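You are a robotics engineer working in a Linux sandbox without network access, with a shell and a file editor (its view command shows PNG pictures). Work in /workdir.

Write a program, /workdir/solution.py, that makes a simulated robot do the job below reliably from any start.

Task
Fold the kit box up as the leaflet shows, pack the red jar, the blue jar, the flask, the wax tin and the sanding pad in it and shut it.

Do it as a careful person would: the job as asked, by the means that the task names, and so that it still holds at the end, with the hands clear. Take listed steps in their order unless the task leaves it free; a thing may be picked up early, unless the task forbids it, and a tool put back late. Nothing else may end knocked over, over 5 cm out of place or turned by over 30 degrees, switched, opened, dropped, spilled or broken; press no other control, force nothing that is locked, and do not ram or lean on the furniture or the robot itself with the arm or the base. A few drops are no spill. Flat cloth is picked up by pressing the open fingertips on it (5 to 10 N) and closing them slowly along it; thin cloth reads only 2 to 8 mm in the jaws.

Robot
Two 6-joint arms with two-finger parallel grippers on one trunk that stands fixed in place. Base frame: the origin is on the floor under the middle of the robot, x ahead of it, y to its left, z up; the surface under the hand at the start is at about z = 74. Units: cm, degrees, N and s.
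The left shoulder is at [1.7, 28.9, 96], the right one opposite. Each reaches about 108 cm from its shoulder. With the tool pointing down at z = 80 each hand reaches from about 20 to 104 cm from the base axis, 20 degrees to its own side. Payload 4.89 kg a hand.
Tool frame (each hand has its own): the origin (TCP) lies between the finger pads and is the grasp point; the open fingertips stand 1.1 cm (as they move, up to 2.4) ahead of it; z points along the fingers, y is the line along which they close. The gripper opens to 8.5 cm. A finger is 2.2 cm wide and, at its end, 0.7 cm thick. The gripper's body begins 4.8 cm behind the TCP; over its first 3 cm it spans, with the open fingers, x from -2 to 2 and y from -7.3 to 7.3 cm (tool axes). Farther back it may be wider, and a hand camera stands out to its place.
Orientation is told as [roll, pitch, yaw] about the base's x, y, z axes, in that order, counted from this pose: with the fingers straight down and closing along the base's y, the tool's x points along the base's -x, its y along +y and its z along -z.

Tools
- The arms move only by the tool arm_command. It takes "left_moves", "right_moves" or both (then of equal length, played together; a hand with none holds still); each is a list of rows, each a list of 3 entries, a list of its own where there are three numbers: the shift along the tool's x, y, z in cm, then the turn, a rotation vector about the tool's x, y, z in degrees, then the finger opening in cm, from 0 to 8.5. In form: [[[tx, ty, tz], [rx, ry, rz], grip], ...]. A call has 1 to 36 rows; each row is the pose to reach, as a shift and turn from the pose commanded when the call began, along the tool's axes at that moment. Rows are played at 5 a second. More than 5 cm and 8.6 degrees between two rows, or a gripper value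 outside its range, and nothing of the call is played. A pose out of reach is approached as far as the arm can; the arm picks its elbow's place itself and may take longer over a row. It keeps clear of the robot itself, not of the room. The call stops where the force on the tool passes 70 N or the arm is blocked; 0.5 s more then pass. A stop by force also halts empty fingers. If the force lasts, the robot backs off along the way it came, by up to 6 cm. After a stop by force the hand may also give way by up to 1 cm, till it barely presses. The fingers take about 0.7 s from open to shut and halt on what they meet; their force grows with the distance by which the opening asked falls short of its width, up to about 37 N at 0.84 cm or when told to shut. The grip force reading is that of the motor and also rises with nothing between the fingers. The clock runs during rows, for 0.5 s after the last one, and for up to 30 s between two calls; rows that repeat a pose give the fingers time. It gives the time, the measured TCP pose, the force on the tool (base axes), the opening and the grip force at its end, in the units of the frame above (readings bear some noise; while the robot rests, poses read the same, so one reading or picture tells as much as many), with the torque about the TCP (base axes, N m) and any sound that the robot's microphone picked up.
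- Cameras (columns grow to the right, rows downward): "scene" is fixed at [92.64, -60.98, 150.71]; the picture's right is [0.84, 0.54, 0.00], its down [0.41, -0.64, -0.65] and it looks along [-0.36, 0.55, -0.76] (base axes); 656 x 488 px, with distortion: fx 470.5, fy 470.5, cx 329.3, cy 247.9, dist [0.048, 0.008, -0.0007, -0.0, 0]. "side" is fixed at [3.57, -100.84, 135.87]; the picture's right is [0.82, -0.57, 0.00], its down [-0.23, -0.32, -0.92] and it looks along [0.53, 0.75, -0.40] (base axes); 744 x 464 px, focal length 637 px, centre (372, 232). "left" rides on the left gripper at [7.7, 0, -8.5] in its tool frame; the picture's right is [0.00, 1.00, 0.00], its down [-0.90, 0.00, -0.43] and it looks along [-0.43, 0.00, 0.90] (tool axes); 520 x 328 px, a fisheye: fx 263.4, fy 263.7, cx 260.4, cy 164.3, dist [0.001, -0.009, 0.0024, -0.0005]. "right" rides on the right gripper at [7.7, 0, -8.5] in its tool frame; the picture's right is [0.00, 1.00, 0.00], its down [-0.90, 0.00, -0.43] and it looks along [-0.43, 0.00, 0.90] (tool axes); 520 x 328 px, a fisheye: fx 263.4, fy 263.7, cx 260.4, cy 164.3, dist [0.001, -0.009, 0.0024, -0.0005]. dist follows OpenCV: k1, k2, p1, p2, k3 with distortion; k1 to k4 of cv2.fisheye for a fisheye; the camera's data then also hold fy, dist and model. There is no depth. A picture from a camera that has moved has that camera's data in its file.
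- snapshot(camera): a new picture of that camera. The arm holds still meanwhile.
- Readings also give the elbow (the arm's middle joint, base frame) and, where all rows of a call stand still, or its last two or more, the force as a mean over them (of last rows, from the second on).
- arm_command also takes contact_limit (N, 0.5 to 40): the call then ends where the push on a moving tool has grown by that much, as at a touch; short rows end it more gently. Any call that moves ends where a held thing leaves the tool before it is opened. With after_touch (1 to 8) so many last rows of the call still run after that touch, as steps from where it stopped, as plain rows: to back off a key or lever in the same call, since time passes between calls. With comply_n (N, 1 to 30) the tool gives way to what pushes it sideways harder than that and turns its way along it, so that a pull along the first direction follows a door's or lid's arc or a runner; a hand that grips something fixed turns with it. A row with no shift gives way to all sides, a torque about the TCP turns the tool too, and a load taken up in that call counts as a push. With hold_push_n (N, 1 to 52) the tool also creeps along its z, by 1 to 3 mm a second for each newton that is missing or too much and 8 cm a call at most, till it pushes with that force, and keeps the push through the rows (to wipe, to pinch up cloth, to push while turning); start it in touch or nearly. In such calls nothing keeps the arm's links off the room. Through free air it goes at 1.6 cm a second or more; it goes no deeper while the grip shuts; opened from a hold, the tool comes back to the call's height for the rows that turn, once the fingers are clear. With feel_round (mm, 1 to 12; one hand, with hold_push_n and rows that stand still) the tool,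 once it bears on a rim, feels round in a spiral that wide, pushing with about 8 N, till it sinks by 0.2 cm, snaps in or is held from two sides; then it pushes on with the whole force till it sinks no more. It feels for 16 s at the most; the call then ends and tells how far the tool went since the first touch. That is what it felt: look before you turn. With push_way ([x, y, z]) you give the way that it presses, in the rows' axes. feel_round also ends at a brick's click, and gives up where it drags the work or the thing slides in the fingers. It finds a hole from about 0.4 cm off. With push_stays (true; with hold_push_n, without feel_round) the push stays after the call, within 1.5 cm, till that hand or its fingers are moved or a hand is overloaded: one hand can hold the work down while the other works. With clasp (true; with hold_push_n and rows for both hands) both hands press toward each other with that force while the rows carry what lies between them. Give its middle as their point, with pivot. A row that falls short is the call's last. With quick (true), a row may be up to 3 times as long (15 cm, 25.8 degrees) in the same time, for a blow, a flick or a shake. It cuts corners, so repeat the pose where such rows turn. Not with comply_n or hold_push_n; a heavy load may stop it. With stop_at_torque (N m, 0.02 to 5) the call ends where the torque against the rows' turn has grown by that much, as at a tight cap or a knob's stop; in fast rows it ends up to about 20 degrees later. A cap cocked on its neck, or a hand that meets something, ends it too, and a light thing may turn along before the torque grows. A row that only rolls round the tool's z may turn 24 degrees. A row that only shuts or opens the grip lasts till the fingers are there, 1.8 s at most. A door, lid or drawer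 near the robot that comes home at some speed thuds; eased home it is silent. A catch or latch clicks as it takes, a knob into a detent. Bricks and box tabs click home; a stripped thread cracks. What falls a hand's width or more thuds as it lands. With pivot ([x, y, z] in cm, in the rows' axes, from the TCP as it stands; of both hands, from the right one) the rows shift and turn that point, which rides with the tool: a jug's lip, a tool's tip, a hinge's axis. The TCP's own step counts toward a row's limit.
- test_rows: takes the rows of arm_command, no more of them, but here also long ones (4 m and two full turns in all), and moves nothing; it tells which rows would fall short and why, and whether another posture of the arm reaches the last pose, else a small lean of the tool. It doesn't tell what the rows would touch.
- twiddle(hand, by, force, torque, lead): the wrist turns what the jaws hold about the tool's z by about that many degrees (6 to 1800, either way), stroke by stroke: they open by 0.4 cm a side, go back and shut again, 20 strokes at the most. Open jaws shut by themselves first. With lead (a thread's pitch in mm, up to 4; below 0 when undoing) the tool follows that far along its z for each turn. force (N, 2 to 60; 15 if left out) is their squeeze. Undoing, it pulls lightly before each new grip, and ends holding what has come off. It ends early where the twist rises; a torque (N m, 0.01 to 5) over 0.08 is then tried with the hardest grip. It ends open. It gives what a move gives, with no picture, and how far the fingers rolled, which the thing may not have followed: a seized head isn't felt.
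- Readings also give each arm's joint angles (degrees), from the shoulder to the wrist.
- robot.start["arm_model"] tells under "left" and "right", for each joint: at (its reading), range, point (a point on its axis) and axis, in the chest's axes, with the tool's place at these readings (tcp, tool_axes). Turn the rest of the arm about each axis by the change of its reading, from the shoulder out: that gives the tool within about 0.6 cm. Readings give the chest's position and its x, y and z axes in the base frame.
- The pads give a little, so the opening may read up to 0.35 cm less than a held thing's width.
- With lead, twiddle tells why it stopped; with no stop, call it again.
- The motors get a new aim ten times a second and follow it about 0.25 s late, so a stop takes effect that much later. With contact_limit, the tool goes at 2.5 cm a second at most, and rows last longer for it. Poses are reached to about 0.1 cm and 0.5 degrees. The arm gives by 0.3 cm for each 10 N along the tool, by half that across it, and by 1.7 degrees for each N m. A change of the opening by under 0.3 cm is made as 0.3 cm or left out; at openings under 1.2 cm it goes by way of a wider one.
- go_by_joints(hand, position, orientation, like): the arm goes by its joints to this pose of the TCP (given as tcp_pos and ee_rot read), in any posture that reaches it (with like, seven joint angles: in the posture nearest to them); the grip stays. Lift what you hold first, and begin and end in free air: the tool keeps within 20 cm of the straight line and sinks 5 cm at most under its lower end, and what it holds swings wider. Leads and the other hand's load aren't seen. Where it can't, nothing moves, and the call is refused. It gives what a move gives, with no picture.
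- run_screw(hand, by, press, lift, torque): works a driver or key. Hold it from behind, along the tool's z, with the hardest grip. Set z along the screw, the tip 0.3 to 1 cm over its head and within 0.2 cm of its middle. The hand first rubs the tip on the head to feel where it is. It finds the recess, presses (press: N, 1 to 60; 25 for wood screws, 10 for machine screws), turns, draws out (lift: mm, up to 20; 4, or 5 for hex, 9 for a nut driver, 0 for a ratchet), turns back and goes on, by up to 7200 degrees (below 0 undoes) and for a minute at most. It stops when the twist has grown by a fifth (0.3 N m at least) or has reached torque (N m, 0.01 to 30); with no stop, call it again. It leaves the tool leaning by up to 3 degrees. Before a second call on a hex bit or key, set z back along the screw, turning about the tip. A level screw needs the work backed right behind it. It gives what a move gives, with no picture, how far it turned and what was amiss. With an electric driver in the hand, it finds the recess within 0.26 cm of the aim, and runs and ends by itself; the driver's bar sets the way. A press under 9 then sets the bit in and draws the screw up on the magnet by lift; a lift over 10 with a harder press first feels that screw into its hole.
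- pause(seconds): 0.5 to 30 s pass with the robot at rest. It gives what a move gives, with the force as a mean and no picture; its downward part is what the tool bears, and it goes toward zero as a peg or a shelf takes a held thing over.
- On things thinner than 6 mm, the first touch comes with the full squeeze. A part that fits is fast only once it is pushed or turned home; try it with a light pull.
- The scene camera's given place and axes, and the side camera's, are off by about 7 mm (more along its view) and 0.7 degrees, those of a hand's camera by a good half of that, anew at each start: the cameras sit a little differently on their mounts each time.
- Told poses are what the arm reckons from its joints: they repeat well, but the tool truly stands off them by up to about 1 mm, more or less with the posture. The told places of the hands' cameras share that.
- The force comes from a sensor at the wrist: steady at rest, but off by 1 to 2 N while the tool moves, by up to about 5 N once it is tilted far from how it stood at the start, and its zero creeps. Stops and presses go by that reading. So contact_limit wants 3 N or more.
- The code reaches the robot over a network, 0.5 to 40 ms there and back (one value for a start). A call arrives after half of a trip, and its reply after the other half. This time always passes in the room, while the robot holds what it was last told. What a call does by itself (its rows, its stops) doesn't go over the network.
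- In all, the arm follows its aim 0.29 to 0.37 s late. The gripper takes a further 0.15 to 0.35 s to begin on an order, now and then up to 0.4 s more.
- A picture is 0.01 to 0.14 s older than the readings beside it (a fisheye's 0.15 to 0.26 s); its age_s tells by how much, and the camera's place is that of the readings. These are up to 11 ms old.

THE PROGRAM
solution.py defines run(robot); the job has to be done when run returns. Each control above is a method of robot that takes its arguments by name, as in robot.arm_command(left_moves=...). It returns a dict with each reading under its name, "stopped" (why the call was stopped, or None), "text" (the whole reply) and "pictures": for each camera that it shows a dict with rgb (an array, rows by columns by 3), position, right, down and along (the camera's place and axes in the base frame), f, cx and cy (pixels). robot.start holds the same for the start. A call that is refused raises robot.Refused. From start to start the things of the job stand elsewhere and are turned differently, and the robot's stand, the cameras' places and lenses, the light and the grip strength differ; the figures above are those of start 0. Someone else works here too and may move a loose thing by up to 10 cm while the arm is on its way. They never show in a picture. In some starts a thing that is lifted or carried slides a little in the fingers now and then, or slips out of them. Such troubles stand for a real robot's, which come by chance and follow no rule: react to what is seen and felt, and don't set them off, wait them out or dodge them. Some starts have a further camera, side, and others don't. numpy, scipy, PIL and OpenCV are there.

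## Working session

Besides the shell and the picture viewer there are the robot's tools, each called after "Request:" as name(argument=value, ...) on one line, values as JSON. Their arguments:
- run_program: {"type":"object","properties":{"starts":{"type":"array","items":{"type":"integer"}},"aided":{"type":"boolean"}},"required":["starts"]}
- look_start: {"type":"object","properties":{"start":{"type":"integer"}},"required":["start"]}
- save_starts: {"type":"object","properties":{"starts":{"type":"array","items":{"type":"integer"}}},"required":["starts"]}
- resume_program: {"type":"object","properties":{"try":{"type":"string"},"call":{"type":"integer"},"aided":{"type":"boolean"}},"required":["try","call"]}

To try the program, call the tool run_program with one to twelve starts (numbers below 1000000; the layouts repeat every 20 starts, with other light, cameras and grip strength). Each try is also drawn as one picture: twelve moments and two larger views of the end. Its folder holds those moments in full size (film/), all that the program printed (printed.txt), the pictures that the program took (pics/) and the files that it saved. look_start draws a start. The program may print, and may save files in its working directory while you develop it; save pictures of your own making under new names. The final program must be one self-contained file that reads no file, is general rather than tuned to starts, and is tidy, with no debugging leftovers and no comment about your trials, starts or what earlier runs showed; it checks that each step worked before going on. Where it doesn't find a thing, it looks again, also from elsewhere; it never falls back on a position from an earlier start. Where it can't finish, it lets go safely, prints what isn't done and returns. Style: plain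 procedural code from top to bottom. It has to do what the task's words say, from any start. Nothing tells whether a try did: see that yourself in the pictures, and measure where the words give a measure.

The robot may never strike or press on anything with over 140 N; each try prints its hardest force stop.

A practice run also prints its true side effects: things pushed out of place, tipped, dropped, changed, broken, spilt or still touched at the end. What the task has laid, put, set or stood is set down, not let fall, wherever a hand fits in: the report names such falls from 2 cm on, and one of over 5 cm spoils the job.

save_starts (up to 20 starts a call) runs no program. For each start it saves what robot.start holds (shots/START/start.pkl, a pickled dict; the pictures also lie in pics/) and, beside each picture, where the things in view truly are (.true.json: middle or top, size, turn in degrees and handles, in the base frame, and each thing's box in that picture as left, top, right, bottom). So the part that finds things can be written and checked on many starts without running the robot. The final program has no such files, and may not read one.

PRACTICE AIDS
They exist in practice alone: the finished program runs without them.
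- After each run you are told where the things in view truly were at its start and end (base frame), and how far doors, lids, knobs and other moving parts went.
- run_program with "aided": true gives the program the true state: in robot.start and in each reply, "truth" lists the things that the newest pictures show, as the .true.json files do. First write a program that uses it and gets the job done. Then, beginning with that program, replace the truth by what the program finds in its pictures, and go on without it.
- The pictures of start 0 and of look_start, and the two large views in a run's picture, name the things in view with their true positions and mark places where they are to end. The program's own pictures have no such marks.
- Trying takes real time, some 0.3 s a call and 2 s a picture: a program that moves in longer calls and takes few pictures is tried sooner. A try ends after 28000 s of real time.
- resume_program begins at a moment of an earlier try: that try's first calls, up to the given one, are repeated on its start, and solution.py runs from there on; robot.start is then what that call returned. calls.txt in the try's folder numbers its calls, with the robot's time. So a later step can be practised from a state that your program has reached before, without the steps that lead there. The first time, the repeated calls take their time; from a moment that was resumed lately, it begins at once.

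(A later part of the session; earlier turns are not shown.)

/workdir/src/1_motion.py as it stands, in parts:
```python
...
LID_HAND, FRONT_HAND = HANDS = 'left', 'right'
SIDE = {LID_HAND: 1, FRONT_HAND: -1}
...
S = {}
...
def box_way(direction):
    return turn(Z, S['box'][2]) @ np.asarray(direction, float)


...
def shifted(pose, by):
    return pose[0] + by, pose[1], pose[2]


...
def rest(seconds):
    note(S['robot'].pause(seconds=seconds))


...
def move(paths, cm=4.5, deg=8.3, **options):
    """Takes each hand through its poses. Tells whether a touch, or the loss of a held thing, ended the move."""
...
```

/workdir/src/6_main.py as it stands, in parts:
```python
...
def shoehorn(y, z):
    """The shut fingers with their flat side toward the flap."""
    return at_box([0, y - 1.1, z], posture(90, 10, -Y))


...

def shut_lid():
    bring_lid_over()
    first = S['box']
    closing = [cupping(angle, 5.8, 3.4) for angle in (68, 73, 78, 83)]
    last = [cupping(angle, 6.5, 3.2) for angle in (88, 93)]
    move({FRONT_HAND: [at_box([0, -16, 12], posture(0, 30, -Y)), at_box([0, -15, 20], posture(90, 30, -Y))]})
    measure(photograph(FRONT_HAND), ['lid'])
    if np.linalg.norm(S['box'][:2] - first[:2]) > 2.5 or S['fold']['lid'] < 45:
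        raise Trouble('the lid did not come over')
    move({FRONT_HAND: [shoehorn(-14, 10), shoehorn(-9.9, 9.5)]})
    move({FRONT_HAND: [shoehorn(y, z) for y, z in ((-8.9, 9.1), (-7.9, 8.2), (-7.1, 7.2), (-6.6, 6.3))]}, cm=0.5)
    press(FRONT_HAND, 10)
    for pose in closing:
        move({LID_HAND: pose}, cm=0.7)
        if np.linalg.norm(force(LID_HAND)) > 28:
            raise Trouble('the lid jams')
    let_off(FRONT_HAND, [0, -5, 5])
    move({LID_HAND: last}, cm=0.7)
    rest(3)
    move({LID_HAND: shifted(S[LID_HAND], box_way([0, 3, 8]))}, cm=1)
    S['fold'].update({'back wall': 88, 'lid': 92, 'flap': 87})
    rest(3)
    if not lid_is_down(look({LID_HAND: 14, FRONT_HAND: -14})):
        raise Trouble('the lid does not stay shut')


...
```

```bash
cd /workdir && python3 - <<'E'
p='src/6_main.py'
s=open(p).read()
old="""    move({LID_HAND: last}, cm=0.7)
    rest(3)
    move({LID_HAND: shifted(S[LID_HAND], box_way([0, 3, 8]))}, cm=1)
"""
new="""    move({LID_HAND: last}, cm=0.7)
    move({FRONT_HAND: shoehorn(-4.2, 10)})
    move({FRONT_HAND: shoehorn(-4.2, 5.6)}, cm=0.7, contact_limit=18)
    rest(3)
    move({hand: shifted(S[hand], box_way([0, 3 * SIDE[hand], 8])) for hand in HANDS}, cm=1)
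"""
assert old in s
s=s.replace(old,new)
old="""def shut_lid():
"""
new="""def shut_lid():
    \"\"\"One hand guides the flap in behind the front wall while the other closes the lid; then both press it level.\"\"\"
"""
s=s.replace(old,new)
open(p,'w').write(s)
E
./build.sh 'OVERRIDE=0' && python3 t/mock.py 0 2>&1 | tail -15; ./build.sh && python3 t/lint.py; cat src/3_bench.py
```

```text
The box is folded, packed and shut.
605.3999999999999 286
unused top: {'run'}
lines 1861 longest 139 over 140: []
['blocked', 'box', 'clicks', 'edge', 'fallen', 'flip', 'fold', 'heights', 'held', 'lies on', 'locked', 'mount', 'packed', 'reply', 'rise', 'robot', 'room', 'things', 'vacant', 'wood']
# ---------------------------------------------------------------- the five things

def rounded(length, width, radius, middle=(0, 0)):
    angles = np.arange(0, 360, 15) + 7.5
    circle = np.c_[cos(angles), sin(angles)]
    return np.sign(circle) * [length / 2 - radius, width / 2 - radius] + radius * circle + middle


def prism(outline, low, high):
    return np.vstack([np.c_[outline, np.full(len(outline), z)] for z in (low, high)])


# name: length, width, corner radius, height, height of the fingertips in the grip, place in the box (x, y, yaw)
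THINGS = {'red jar': (4.4, 4.4, 2.2, 3.0, 1.1, (-1.6, -4.0, 80)),
          'blue jar': (4.4, 4.4, 2.2, 3.0, 1.1, (5.1, 3.6, 36)),
          'flask': (7.3, 3.6, 0.7, 2.2, 0.6, (4.5, -2.4, -44)),
          'wax tin': (5.4, 5.4, 2.7, 2.0, 0.55, (-5.7, -0.3, -11)),
          'sanding pad': (6.6, 4.2, 0.1, 2.2, 0.6, (-1.1, 4.9, -3))}


def is_round(name):
    return THINGS[name][0] == THINGS[name][1]


def footprint(name):
    """Points round a thing's rim, in its own frame."""
    corners = rounded(*THINGS[name][:3])
    return np.vstack([corners, (corners + np.roll(corners, 1, 0))[::6] / 2])


def beyond_thing(name, pose, points):
    """How far flat points lie outside a thing; below 0 inside it."""
    length, width, radius = THINGS[name][:3]
    over = np.abs(seen_from(points, pose)) - [length / 2 - radius, width / 2 - radius]
    return np.linalg.norm(np.maximum(over, 0), axis=-1) + np.minimum(over.max(-1), 0) - radius


def appearances(name, picture):
    """Ways to see a thing: a mask of its colour, the solids that have this colour, and the gap between them in cm."""
    warmth, green, grey = picture['warmth'], picture['green'], picture['grey']
    lid = [prism(rounded(4.4, 4.4, 2.2), 2.2, 3.0)]
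    if name == 'red jar':
        return [((warmth > 0.21 + 0.8 * part) & (green < -0.44 * part), lid, 0) for part in (0.3, 0.5)]
    if name == 'blue jar':
        return [((warmth < limit) & (green < 0.11), lid, 0) for limit in (-0.2, -0.35)]
    if name == 'wax tin':
        label = [prism(rounded(4.8, 4.8, 2.4), 1.95, 2.0)]
        return [((warmth > 0.21 + 0.55 * part) & (green > 0.26 * part), label, 0) for part in (0.35, 0.55)]
    if name == 'sanding pad':
        dull = (warmth > -0.35) & (grey > 0.15) & (np.abs(green + 0.02) < 0.07)
        block = [prism(rounded(6.6, 4.2, 0.1), 0, 2.2)]
        return [(dull & (warmth < limit) & (grey < top), block, 0) for limit, top in ((0.06, 0.85), (0.06, 0.55), (-0.06, 0.85))]
    teal = (warmth < -0.15) & (green > 0.07)
    cap = prism(rounded(1.6, 1.8, 0.1, (2.85, 0)), 0.45, 1.75)
    body = prism(rounded(5.7, 3.6, 0.7, (-0.8, 0)), 0.3, 2.1)
    stripe = prism(rounded(4.4, 0.55, 0.1, (-0.9, 1.03 * S['flip'][1])), 2.15, 2.2)
    return [(teal | (warmth < 0.13) & (grey > low), [body, cap], 0) for low in (0.5, 0.9)] + [(teal, [cap, stripe], 1.6)]


def match_blob(picture, blob, corner, solids, floor, yaws):
    """The pose that brings the solids' outline onto a blob (a mask from this corner on), and how well they overlap."""
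    def drawn(pose):
        canvas = np.zeros(blob.shape, np.uint8)
        for solid in solids:
            pixels = project(picture, np.c_[placed(solid[:, :2], pose), solid[:, 2] + TABLE + floor]) - corner
            cv2.fillConvexPoly(canvas, cv2.convexHull(np.int32(pixels * 16)), 1, shift=4)
        return canvas > 0

    def middle(mask):
        return unproject(picture, np.argwhere(mask).mean(0)[::-1] + corner, floor + solids[0][:, 2].mean())[:2]

    def best_of(yaws):
        results = []
        for yaw in yaws:
            pose = np.r_[centre, yaw]
            for _ in range(2):
                mask = drawn(pose)
                if mask.any():
                    pose[:2] += centre - middle(mask)
            mask = drawn(pose)
            results.append(((mask & blob).sum() / (mask | blob).sum(), pose))
        return max(results, key=lambda result: result[0])

    centre = middle(blob)
    size = drawn(np.r_[centre, 0]).sum()
    if not 0.4 * size < blob.sum() < 2 * size:
        return 0.0, None
    overlap, pose = best_of(yaws)
    return best_of(pose[2] + np.arange(-10, 11, 1.5)) if len(yaws) > 1 and overlap > 0.45 else (overlap, pose)


def over_tray(place):
    return (np.abs(seen_from(np.reshape(place[:2], (1, 2)), S['box'])[0]) < [9.65, 8.16]).all()


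def fallen_appearances(name, picture):
    """Further ways to see a thing that has fallen: on top of something, upside down or on its side."""
    length, width, radius, height = THINGS[name][:4]
    usual = appearances(name, picture)
    if is_round(name):
        whole, lit_face = ([prism(rounded(length, width, radius), low, height)] for low in (0, height - 0.3))
    else:
        whole, lit_face = usual[0][1], [prism(rounded(0.8 * length, height - 0.2, 0.3), width - 0.5, width)]
    on_side = [solid[:, [0, 2, 1]] + [0, -height / 2, width / 2] for solid in whole]
    if name == 'sanding pad':
        masks = [way[0] for way in usual]
    else:
        masks = [usual[-1][0] | (picture['warmth'] < 0.13) & (picture['grey'] > level) for level in np.arange(0.3, 1.5, 0.15)]
    return ([(*way, rise) for way in usual[:2] for rise in (2.4, 4.8)]
            + [(mask, solids, 0, 0) for mask in masks for solids in (whole, on_side, lit_face)])


def blobs(picture, mask, gap):
    """The patches of a mask that may be things on the bench: each with a margin, its corner pixel and its place."""
    eye = camera_of(picture)[0]
    mask = ndimage.binary_opening(mask, np.ones((2, 2)))
    joined = ndimage.binary_dilation(mask, iterations=int(gap * picture['f'] / (eye[2] - TABLE) / 2) + 1) if gap else mask
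    labels, _ = ndimage.label(joined)
    for label, (rows, columns) in enumerate(ndimage.find_objects(labels), 1):
        blob = ndimage.binary_fill_holes(((labels[rows, columns] == label) & mask[rows, columns]))
        if 40 < blob.sum() < 20000 and picture['black'][rows, columns][blob].mean() < 0.25:
            place = unproject(picture, np.array([columns.start + columns.stop, rows.start + rows.stop]) / 2, 2)
            margin = max(blob.shape) // 2
            if eye[2] - place[2] > 0.5 * np.linalg.norm(eye - place) and inboard(place[:2]) > 0 and abs(place[1]) < 72:
                yield np.pad(blob, margin), np.array([columns.start, rows.start]) - margin, place


def may_have_fallen_to(name, place, rise):
    """Whether nothing else is known to be at a place, or for a raised one, whether the box is there to lie on."""
    if rise:
        return beyond_blank(seen_from(place[None, :2], S['box']))[0] < 0
    return S['room'][cells(place)] > 0.4 and all(beyond_thing(other, pose, place[None, :2])[0] > 0.3
                                                 for other, pose in S['things'].items() if other != name)


def sightings(name, picture):
    """Each place where a picture shows this thing, as (quality, pose, height of what it lies on)."""
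    found, eye = [], camera_of(picture)[0]
    usual = [(*way, 0) for way in appearances(name, picture)]
    further = fallen_appearances(name, picture) if name in S['fallen'] else []
    for i, (mask, solids, gap, rise) in enumerate(usual + further):
        unusual = i >= len(usual)
        yaws = [0] if is_round(name) and not unusual else np.arange(0, 360, 15)
        for blob, corner, place in blobs(picture, mask, gap):
            if unusual and not may_have_fallen_to(name, place, rise):
                continue
            overlap, pose = match_blob(picture, blob, corner, solids, rise + 2 * HALF * over_tray(place), yaws)
            if overlap < (0.55 if gap else 0.78 if unusual else 0.72):
                continue
            if name != 'flask' or gap or has_cap(picture, pose, rise, [2.9, 4.0] if unusual else [2.9]):
                doubts = sum(other == name and np.linalg.norm(pose[:2] - where) < 3 for other, where in S['vacant'])
                distance = np.linalg.norm(eye - place)
                quality = overlap + 0.1 * (eye[2] - place[2]) / distance - 0.002 * distance - 0.3 * doubts - 0.06 * unusual
                found.append((quality, pose, rise))
    return found


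def has_cap(picture, pose, rise, reaches):
    """Whether the flask's cap shows at one of these distances from its middle, at either end."""
    ends = placed(np.outer(np.r_[reaches, np.negative(reaches)], [1, 0]), pose)
    return (sample(picture['green'], project(picture, np.c_[ends, np.full(len(ends), TABLE + rise + 1.3)])) > 0.06).any()


def spot(name, pictures):
    """Takes the best sighting of a thing as its place. Tells whether there was one."""
    found = [sighting for picture in pictures for sighting in sightings(name, picture) if sighting[0] > 0.2]
    if found:
        _, S['things'][name], S['rise'][name] = max(found, key=lambda sighting: sighting[0])
    return bool(found)


# ---------------------------------------------------------------- the bench

CELL = 0.5
MAP_CORNER = np.array([15.0, -85.0])
MAP = np.stack(np.meshgrid(np.arange(210), np.arange(340), indexing='ij'), -1) * CELL + MAP_CORNER


def cells(points):
    index = np.clip(np.rint((points[..., :2] - MAP_CORNER) / CELL).astype(int), 0, np.array(MAP.shape[:2]) - 1)
    return index[..., 0], index[..., 1]


def from_above(pictures, shows):
    """The map cells at which any of the pictures shows something, taking all to lie at the bench's level."""
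    level = np.dstack([MAP, np.full(MAP.shape[:2], TABLE)])
    seen = np.zeros(MAP.shape[:2], bool)
    for picture in pictures:
        eye = camera_of(picture)[0]
        close = np.linalg.norm(MAP - eye[:2], axis=-1) < 1.6 * (eye[2] - TABLE)
        seen |= close & (sample(1.0 * shows(picture), project(picture, level)) > 0.5)
    return seen


def inboard(points):
    """How far flat points lie behind the bench's front edge."""
    start, slope = S['edge']
    return points[..., 0] - start - slope * points[..., 1]


def find_edge(wood):
    solid = ndimage.binary_opening(wood, np.ones((6, 3)))
    columns = solid.any(0) & (np.abs(MAP[0, :, 1]) < 60)
    x, y = MAP[solid.argmax(0), 0, 0][columns], MAP[0, columns, 1]
    lines = [(start, slope) for start in np.arange(20, 70, 0.25) for slope in np.arange(-0.3, 0.31, 0.01)]
    return max(lines, key=lambda line: np.exp(-2 * (x - line[0] - line[1] * y) ** 2).sum())


def beyond_blank(points):
    """About how far flat points of the box frame lie outside the flat blank."""
    return np.min([beyond_piece(corners, points) for _, corners in PIECES], 0)


def blank_guesses(pictures, wood):
    """The likeliest poses of the flat blank: white all over, with wood round it."""
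    white = from_above(pictures, lambda p: (np.abs(p['warmth']) < 0.1) & (np.abs(p['green']) < 0.05) & (p['grey'] > 0.8))
    image = np.where(wood, -1.0, 1.0 * white) * (inboard(MAP) > 0)
    patch = np.stack(np.meshgrid(np.arange(-38, 38.1, CELL), np.arange(-38, 38.1, CELL), indexing='ij'), -1)
    outside = beyond_blank(patch).astype(np.float32)
    ring = (outside > 0.4) & (outside < 2.5)
    pattern = np.float32((outside < 0) / (outside < 0).sum() - ring / ring.sum())
    guesses = []
    for yaw in range(0, 360, 3):
        turned = ndimage.rotate(pattern, yaw, reshape=False, order=1)
        score = cv2.filter2D(np.float32(image), -1, turned, borderType=cv2.BORDER_CONSTANT)
        guesses.append((score.max(), np.r_[MAP[np.unravel_index(score.argmax(), score.shape)], wrap(yaw)]))
    chosen = []
    for _, pose in sorted(guesses, key=lambda guess: -guess[0]):
        if all(abs(wrap(pose[2] - other[2])) > 20 for other in chosen):
            chosen.append(pose)
    return chosen[:3]


def find_blank(pictures, calibrate=False):
    """Finds the bench's edge and the flat blank. Tells whether the blank's outline was seen well."""
    wood = from_above(pictures, lambda picture: picture['woody'])
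    S['edge'] = S.get('edge') or find_edge(wood)
    fits, mounts = [], S['mount']
    for guess in blank_guesses(pictures, wood):
        S['box'], S['mount'] = guess, mounts
        fits.append((fit_box(pictures, calibrate=calibrate), S['box'], S['mount']))
    share, S['box'], S['mount'] = max(fits, key=lambda fit: fit[0])
    return share > 0.45


def map_obstacles(pictures):
    """Whatever stands on the bench besides the blank and the five things: room to it, and a height for it."""
    free = from_above(pictures, lambda picture: picture['woody']) | (inboard(MAP) < 1.5)
    free |= beyond_blank(seen_from(MAP, S['box'])) < 0.6
    for name, pose in S['things'].items():
        free |= beyond_thing(name, pose, MAP) < 1.0
    labels, _ = ndimage.label(ndimage.binary_opening(free, np.ones((3, 3))))
    solid = ndimage.binary_opening(labels != labels[0, 0], np.ones((5, 5)))
    pale = solid & from_above(pictures, lambda p: (np.abs(p['warmth']) < 0.12) & (p['grey'] > 0.75))
    pale = ndimage.binary_opening(ndimage.binary_closing(pale, np.ones((5, 5))), np.ones((14, 14)))
    S['room'] = ndimage.distance_transform_edt(~solid) * CELL
    leaflets = solid & ndimage.binary_dilation(pale, iterations=12)
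    depth = ndimage.maximum_filter1d(np.cumsum(leaflets, 0) * CELL, 21, axis=1)
    S['heights'] = np.where(leaflets, np.minimum(5 + 2.2 * depth, 34), 8.0 * solid)
```

```bash
cd /workdir && cat src/4_handling.py
```

```text
# ---------------------------------------------------------------- getting about

def hand_points(gap):
    """Points over the fingers, the gripper's body, its camera and the wrist, in the tool frame."""
    blocks = [((0, 0, -6.3), (1.9, 5.8 + 0.18 * gap, 1.7)), ((0, 0, -13.5), (3.7, 3.7, 5.5)), ((0, 0, -24.5), (5, 5, 5.5)),
              ((7.65, 0, -9.35), (1.65, 2.2, 1.9)), ((-4.1, 0, -9.7), (1.1, 2, 2.3))]
    for side in (-1, 1):
        blocks += [((0, side * (gap / 2 + 0.6), tip_length(gap) - 1.9), (1.1, 0.6, 1.9)),
                   ((0, side * (gap / 2 + 1.6), tip_length(gap) - 5.4), (1.4, 1.5, 1.2))]
    lattice = np.array(np.meshgrid([-1, 0, 1], [-1, -0.5, 0, 0.5, 1], [-1, 1])).reshape(3, -1).T
    return np.vstack([np.add(middle, lattice * half) for middle, half in blocks])


def height_map(without=None):
    heights = S['heights'].copy()
    for name, pose in S['things'].items():
        if name != without:
            heights[beyond_thing(name, pose, MAP) < 0.2] = S['rise'][name] + THINGS[name][3] + 0.3
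    frames = panel_frames(S['box'], S['fold'])
    card = np.vstack([on_panels(frames, SPREAD), on_panels(frames, EDGES)])
    np.maximum.at(heights, cells(card), card[:, 2] - TABLE)
    return heights


def widened(heights, cm):
    size = 2 * int(cm / CELL) + 1
    return cv2.dilate(heights, cv2.getStructuringElement(cv2.MORPH_ELLIPSE, (size, size)))


def travel(hand, goal):
    """Goes to a pose by the lowest route that clears everything. Tells whether a held thing was lost on the way."""
    start, held = S[hand], S['held'].get(hand)
    points = hand_points(max(start[2], goal[2]))
    if held:
        points = np.vstack([points, held['points']])
    heights = widened(height_map(held and held['name']), 1.5)
    shares = np.linspace(0, 1, 41)
    poses = [between(hand, start, goal, share) for share in shares]
    bodies = np.array([points @ axes.T for _, axes, _ in poses])
    a, b = start[0][:2], goal[0][:2]
    best = None
    for corners in [[a, b]] + [[a, (x, a[1]), (x, b[1]), b] for x in range(36, 84, 3)]:
        way = np.r_[0, np.cumsum(np.linalg.norm(np.diff(corners, axis=0), axis=1) + 1e-6)]
        track = np.stack([np.interp(shares * way[-1], way, part) for part in np.transpose(corners)], 1)
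        needed = (TABLE + 1.5 + heights[cells(bodies[..., :2] + track[:, None])] - bodies[..., 2]).max(1)
        levels = (needed - 0.7 * way[-1] * np.abs(shares - shares[:, None])).max(1)
        levels = np.maximum(ndimage.maximum_filter1d(levels, 3), [place[2] for place, _, _ in poses])
        cost = (levels.max() + 0.1 * way[-1] + (2 * max(0, 5 - inboard(track).min()) if held else 0)
                + 4 * max(0, stretch(hand, np.c_[track, levels + 24.2]).max() - REACH))
        if best is None or cost < best[0]:
            best = cost, np.c_[track, levels], way[-1]
    _, route, length = best
    stride = int(np.clip(160 / max(length, 1), 1, 5))
    path = [(place, axes, gap) for place, (_, axes, gap) in zip(route, poses)]
    return move({hand: path[:-1:stride] + [path[-1], goal]})


def stand_by(hand):
    pose = at([52, 42 * SIDE[hand], TABLE + 30], posture(0), OPEN)
    if np.linalg.norm(S[hand][0] - pose[0]) > 3:
        travel(hand, pose)


# ---------------------------------------------------------------- looking round

def survey_poses(number):
    """Fingertip place (x, y to the hand's own side), yaw and lean toward the middle for the views from high up."""
    x, y, yaw, lean = ((62, 21, 0, 0), (68, 36, -90, 8), (74, 44, 0, 0), (50, 30, 0, 0), (78, 24, -90, 0))[number]
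    return {hand: at([x, y * side, TABLE + 38], posture(yaw * side, lean, -Y * side), OPEN) for hand, side in SIDE.items()}


def survey_view(number):
    move({hand: shifted(S[hand], Z * max(0, TABLE + 38 - tip_of(hand)[2])) for hand in HANDS})
    move(survey_poses(number))
    return photograph(*HANDS)


def search_for(names):
    """Looks over the bench from one place after another till these things have been seen."""
    missing = list(names)
    for number in (1, 0, 2, 3, 4):
        pictures = survey_view(number)
        missing = [name for name in missing if not spot(name, pictures)]
        if not missing:
            return
    raise Trouble('cannot find the ' + ', the '.join(missing))


def mirror():
    S['flip'] = np.array([1.0, -1.0, 1.0])
    x, y, yaw = S['box']
    S['box'] = np.array([x, -y, wrap(180 - yaw)])
    S['edge'] = S['edge'][0], -S['edge'][1]
    take_poses()


def overview(y):
    """A pose from which a hand's camera sees the box from above."""
    return at_box([0.5, y, 24], posture(0), OPEN)


def survey():
    """Finds the blank, the five things and the obstacles, and learns how the hands' cameras sit."""
    pictures = survey_view(0)
    for number in range(1, 5):
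        pictures += survey_view(number)
        if find_blank(pictures, calibrate=True):
            break
    else:
        raise Trouble('cannot find the flat box')
    if abs(wrap(S['box'][2])) > 90:
        mirror()
    missing = [name for name in THINGS if not spot(name, pictures)]
    if missing:
        search_for(missing)
    map_obstacles(pictures)
    for hand, y in ((LID_HAND, 22), (FRONT_HAND, -8)):
        travel(hand, at_box([2, y, 14], posture(0), OPEN))
    close = photograph(*HANDS)
    before = S['box'], S['fold'], S['mount']
    if fit_box(close) > 0.45 and np.linalg.norm(S['box'][:2] - before[0][:2]) < 0.8:
        S['box'] = before[0]
        fit_box(pictures + close, (4, 3, 2), calibrate=True)
    else:
        find_blank_again()


def find_blank_again():
    for number in range(5):
        pictures = survey_view(number)
        for name in THINGS:
            spot(name, pictures)
        if find_blank(pictures):
            return
    raise Trouble('cannot find the flat box')


# ---------------------------------------------------------------- picking and placing

def crowding(pose, maps):
    """How much of the hand comes near anything, with the nearest counting most."""
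    points = hand_points(pose[2]) @ pose[1].T + pose[0]
    return sum(weight * np.interp((heights[cells(points)] > points[:, 2] - TABLE).sum(), [0, 6, 60], [0, 6, 12])
               for weight, heights in maps)


def crowding_maps(without):
    heights = height_map(without)
    return [(weight, widened(heights, cm)) for weight, cm in ((4, 0), (1.5, 0.5), (0.6, 1), (0.25, 2))]


def floor_under(name):
    return TABLE + 2 * HALF * over_tray(S['things'][name]) + S['rise'][name]


def best_grip(name, hand):
    """The pose of the open hand round a thing, its heading, the width that it will meet, and whether it suits packing."""
    x, y, yaw = S['things'][name]
    length, width, _, _, tips, _ = THINGS[name]
    centre = np.array([x, y, floor_under(name) + tips + 0.7])
    maps, now = crowding_maps(name), lean_and_yaw(hand, S[hand][1])[1]
    choices = []
    for heading in wrap(np.arange(0, 360, 15) if is_round(name) else yaw + np.arange(0, 360, 90)):
        span = length if abs(sin(heading - yaw)) > 0.5 else width
        for lean in (0, 12, -12, 24, -24):
            axes = posture(heading) @ turn(Y, lean)
            pose = at(centre + 0.7 * axes[:, 2] + Z * 1.1 * abs(sin(lean)), axes, min(span + 1.8, OPEN))
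            failures = sum(np.abs(axes.T @ other).diagonal().min() > 0.99 for other in S['blocked'])
            cost = (crowding(pose, maps) + 0.4 * abs(lean) + 18 * (span > width) + 12 * failures
                    + 0.01 * abs(heading) + 0.004 * abs(heading - now)
                    + 0.5 * max(0, abs(heading + 40 * SIDE[hand]) - 160) + 15 * max(0, stretch(hand, wrist_of(pose) + 4 * Z) - REACH))
            choices.append((cost, pose, heading, span, span == width and not lean and not S['rise'][name]))
    return min(choices, key=lambda choice: choice[0])[1:]


def holds(hand):
    return reading(hand, 'finger_gap') > S[hand][2] + 0.1 and reading(hand, 'finger_force') > 6


def take_hold(name, hand):
    """One try at gripping a thing and lifting it a little. One that lies on its side is narrower than expected."""
    before = S['things'][name]
    travel(hand, with_gap(shifted(best_grip(name, hand)[0], 10 * Z), OPEN))
    if not spot(name, photograph(hand)):
        S['vacant'].append((name, before[:2]))
        lift(hand, 22)
        if not spot(name, photograph(hand)):
            search_for([name])
        return False
    if np.linalg.norm(S['things'][name][:2] - before[:2]) > 3:
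        return False
    pose, heading, span, plain = best_grip(name, hand)
    S['packed'].discard(name)
    lower(hand, pose, 8)
    move({hand: [with_gap(pose, span - 0.6)] * 3})
    if not holds(hand):
        move({hand: [with_gap(pose, THINGS[name][3] - 0.6)] * 3})
    if holds(hand):
        rim = np.c_[placed(footprint(name), S['things'][name]), np.full(len(footprint(name)), floor_under(name))]
        S['held'][hand] = dict(name=name, plain=plain, place=np.r_[S['things'][name][:2], heading], floor=floor_under(name),
                               grip=S[hand], points=(rim - S[hand][0]) @ S[hand][1])
        if not move({hand: shifted(S[hand], 2 * Z)}, cm=1.0) and holds(hand):
            return True
        S['fallen'].add(name)
    else:
        S['vacant'].append((name, S['things'][name][:2]))
    open_and_rise(hand, 1.8)
    return False


def open_and_rise(hand, play_cm):
    S['held'].pop(hand, None)
    move({hand: [with_gap(S[hand], min(reading(hand, 'finger_gap') + play_cm, OPEN))] * 3})
    move({hand: shifted(S[hand], 3 * Z)}, cm=1.5)
    lift(hand, 11)


def holding_at(hand, place, floor):
    """The hand's pose that has the held thing standing at a place; of the two ways round, the handier."""
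    held, maps, choices = S['held'][hand], crowding_maps(S['held'][hand]['name']), []
    for heading in wrap(place[2] + np.array([0, 180])):
        spin = turn(Z, heading - held['place'][2])
        tcp = spin @ (held['grip'][0] - [*held['place'][:2], held['floor']]) + [*place[:2], TABLE + floor]
        pose = tcp, spin @ held['grip'][1], held['grip'][2]
        cost = (crowding(pose, maps[:1]) + 0.02 * abs(heading) + 0.5 * max(0, abs(heading + 40 * SIDE[hand]) - 160)
                + 15 * max(0, stretch(hand, wrist_of(pose)) - REACH))
        choices.append((cost, pose))
    return min(choices, key=lambda choice: choice[0])[1]


def set_down(hand, place, floor, hover, slack):
    """Carries the held thing to a place and lowers it till it stands. Tells whether it was let go there."""
    name = S['held'][hand]['name']
    pose = holding_at(hand, place, floor)
    if not travel(hand, shifted(pose, hover * Z)) and holds(hand):
        if not move({hand: shifted(pose, 1.0 * Z)}, cm=0.5, contact_limit=5):
            move({hand: shifted(pose, -0.25 * Z)}, cm=0.2, contact_limit=4)
        if holds(hand):
            if measured(hand)[0][2] - pose[0][2] > slack:
                move({hand: shifted(pose, hover * Z)})
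                return False
            open_and_rise(hand, 0.75)
            S['things'][name], S['rise'][name] = np.array(place, float), 0
            return True
    S['held'].pop(hand)
    S['fallen'].add(name)
    S['things'][name], S['rise'][name] = np.r_[tip_of(hand)[:2], 0], 0
    move({hand: with_gap(shifted(S[hand], 4 * Z), OPEN)})
    print(f'The {name} slipped out of the fingers.')
    return False


def pick(name):
    """Gives the hand that has picked the thing up. A grip that met something is not the first choice next time."""
    S['blocked'] = []
    for _ in range(8):
        hand = LID_HAND if S['things'][name][1] > 0 else FRONT_HAND
        stand_by(HANDS[1 - HANDS.index(hand)])
        try:
            if take_hold(name, hand):
                return hand
        except Trouble as trouble:
            print(f'Taking the {name}: {trouble}.')
            S['blocked'].append(S[hand][1])
            let_go()
    raise Trouble(f'cannot pick up the {name}')


def parking_place(name, hand, goal):
    """A free spot near a thing's place that is out of the way of the box, now and at its goal."""
    spots = MAP[::2, ::2].reshape(-1, 2)
    here = S['held'][hand]['place']
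    cost = 0.1 * np.linalg.norm(spots - here[:2], axis=1) + np.interp(S['room'][cells(spots)], [0, 7.5, 11], [34, 3.5, 0])
    cost += 3 * np.maximum(0, 7 - inboard(spots)) + 3 * np.maximum(0, stretch(hand, np.c_[spots, np.full(len(spots), 104)]) - 84)
    cost += 0.2 * np.maximum(0, -spots[:, 1] * SIDE[hand]) + 2 * np.maximum(0, np.abs(spots[:, 1]) - 50)
    near = np.argsort(cost)[:3500]
    spots, cost = spots[near], cost[near]
    for share in np.linspace(0, 1, 5):
        cost += 2 * np.maximum(0, 8.5 - beyond_blank(seen_from(spots, S['box'] + share * (goal - S['box']))))
    cost += 3 * np.maximum(0, 6.5 - beyond_work(seen_from(spots, goal)))
    for other, pose in S['things'].items():
        if other != name:
            cost += 2 * np.maximum(0, 7.5 - beyond_thing(other, pose, spots))
    return np.r_[spots[cost.argmin()], 0]


def put_aside(hand, goal):
    name = S['held'][hand]['name']
    doubt = min(S['rise'][name], 2.5)
    for _ in range(3):
        place = parking_place(name, hand, goal)
        if set_down(hand, place, 0, 3.0 + doubt, 1.6 + doubt) or hand not in S['held']:
            return
        S['room'][np.linalg.norm(MAP - place[:2], axis=-1) < 6] = 0
    raise Trouble(f'there is no free spot for the {name}')


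# ---------------------------------------------------------------- making room for the work

FINGER_ZONES = [np.add(strip(y0, half, y1, half), [x, 0]) for x, half, y0, y1 in (
    (16.6, 1.7, 1.9, 5.1), (-16.6, 1.7, 1.9, 5.1), (15.2, 1.8, 22.4, 25.6), (-15.2, 1.8, 22.4, 25.6),
    (0, 2.3, -29.5, -19), (0, 2.2, 33, 37.3))]
ON_THE_BENCH = np.array([(-16.4, 3.5), (-15.1, 24), (0, 35), (0, -22), (-12, -10), (-9, 29)])
FARTHEST_WRISTS = {LID_HAND: np.array([(16.4, 3.5), (15.1, 24)]), FRONT_HAND: np.array([(13.5, -9.3), (13.3, -3.5), (0, 9)])}


def beyond_work(points):
    return np.min([beyond_blank(points)] + [beyond_piece(zone, points) for zone in FINGER_ZONES], 0)


def things_in_the_way(goals):
    """For each thing, which of these goals for the blank it would hinder."""
    hindered = {}
    for name, pose in S['things'].items():
        rim = placed(footprint(name)[::3], pose)
        least = min(1.3, beyond_blank(seen_from(rim, S['box'])).min() - 0.3)
        hindered[name] = np.min([beyond_piece(zone, seen_from(rim, goals)).min(1) for zone in FINGER_ZONES], 0) < 0.7
        for share in (0.25, 0.5, 0.75, 1):
            hindered[name] |= beyond_blank(seen_from(rim, S['box'] + share * (goals - S['box']))).min(1) < least
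    return hindered


def plan_work_place():
    """Where the blank is best folded, and the things that must leave for that."""
    if max(S['fold'].values()) > 12:
        return S['box'], [name for name, hindered in things_in_the_way(S['box'][None]).items() if hindered[0]]
    grid = np.meshgrid(np.arange(40, 86, 0.5), np.arange(-22, 17, 1.0), np.arange(-24, 25, 3.0))
    goals = np.vstack([S['box'], np.reshape(grid, (3, -1)).T])
    spare = np.where(np.arange(len(goals)) > 0, 0.8, 0)
    outline = np.vstack([corners for _, corners in PIECES])
    cost = 25 * np.maximum(0, 0.7 + spare - S['room'][cells(placed(np.vstack([outline, *FINGER_ZONES]), goals))].min(1))
    cost += 12 * np.maximum(0, 0.3 + spare - inboard(placed(ON_THE_BENCH, goals)).min(1))
    for hand, wrists in FARTHEST_WRISTS.items():
        flat = placed(wrists, goals)
        cost += 6 * np.maximum(0, stretch(hand, np.dstack([flat, np.full(flat.shape[:2], 100)])).max(1) + spare - REACH)
    change = np.abs(goals - S['box'])
    cost += 6 * spare + 0.12 * np.hypot(change[:, 0], change[:, 1]) + 0.08 * change[:, 2]
    cost += 0.08 * np.abs(goals[:, 2]) + np.maximum(0, np.abs(goals[:, 2]) - 18) + 0.5 * np.maximum(0, np.abs(goals[:, 1] + 4) - 14)
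    near = np.argsort(cost)[:1500]
    goals, cost = goals[near], cost[near]
    least = min(1.2, S['room'][cells(placed(outline, S['box']))].min())
    for share in (0.25, 0.5, 0.75):
        cost += 15 * np.maximum(0, least - S['room'][cells(placed(outline, S['box'] + share * (goals - S['box'])))].min(1))
    hindered = things_in_the_way(goals)
    best = np.argmin(cost + 4 * sum(hindered.values()))
    return goals[best], [name for name in THINGS if hindered[name][best]]


def drag_blank(goal):
    """Slides the blank over the bench with a finger pressed on each end of it."""
    start = S['box']
    spots = {LID_HAND: np.array([(0, 24), (5, 22), (6, 18), (6, 15)]), FRONT_HAND: np.array([(0, -4), (6, -5)])}
    spots = {hand: options[np.argmax(np.minimum(inboard(placed(options, start)), 3))] for hand, options in spots.items()}

    def pose(hand, box, height):
        return at(in_room([*spots[hand], height], box), posture(box[2]))

    for hand in HANDS:
        travel(hand, pose(hand, start, 6))
    if move({hand: pose(hand, start, 0.8) for hand in HANDS}, cm=1.0, contact_limit=12):
        raise Trouble('something lies on the blank')
    longest = max(np.linalg.norm(pose(hand, goal, 0)[0] - pose(hand, start, 0)[0]) for hand in HANDS)
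    steps = int(np.clip(longest / 0.6, 4, 24))
    shares = np.r_[np.zeros(9), np.linspace(0, 1 + 0.4 / max(longest, 1), steps + 1)[1:], [1 + 0.4 / max(longest, 1)] * 2]
    move({hand: [pose(hand, start + share * (goal - start), 0.8) for share in shares] for hand in HANDS}, hold_push_n=15)
    move({hand: shifted(S[hand], 4 * Z) for hand in HANDS}, cm=1.5)
    S['box'] = goal
    move({LID_HAND: overview(22), FRONT_HAND: overview(-8)})
    pictures = photograph(*HANDS)
    for name in THINGS:
        spot(name, pictures)
    if not find_blank(pictures):
        find_blank_again()


def make_room():
    """Moves things aside and slides the blank till there is room for the fingers all round it."""
    for _ in range(10):
        goal, hindering = plan_work_place()
        if hindering:
            hand = pick(hindering[0])
            put_aside(hand, goal)
            stand_by(hand)
        elif np.abs(goal - S['box']).max() > 0.3:
            drag_blank(goal)
        else:
            return
    raise Trouble('there is no room to fold the box')
```

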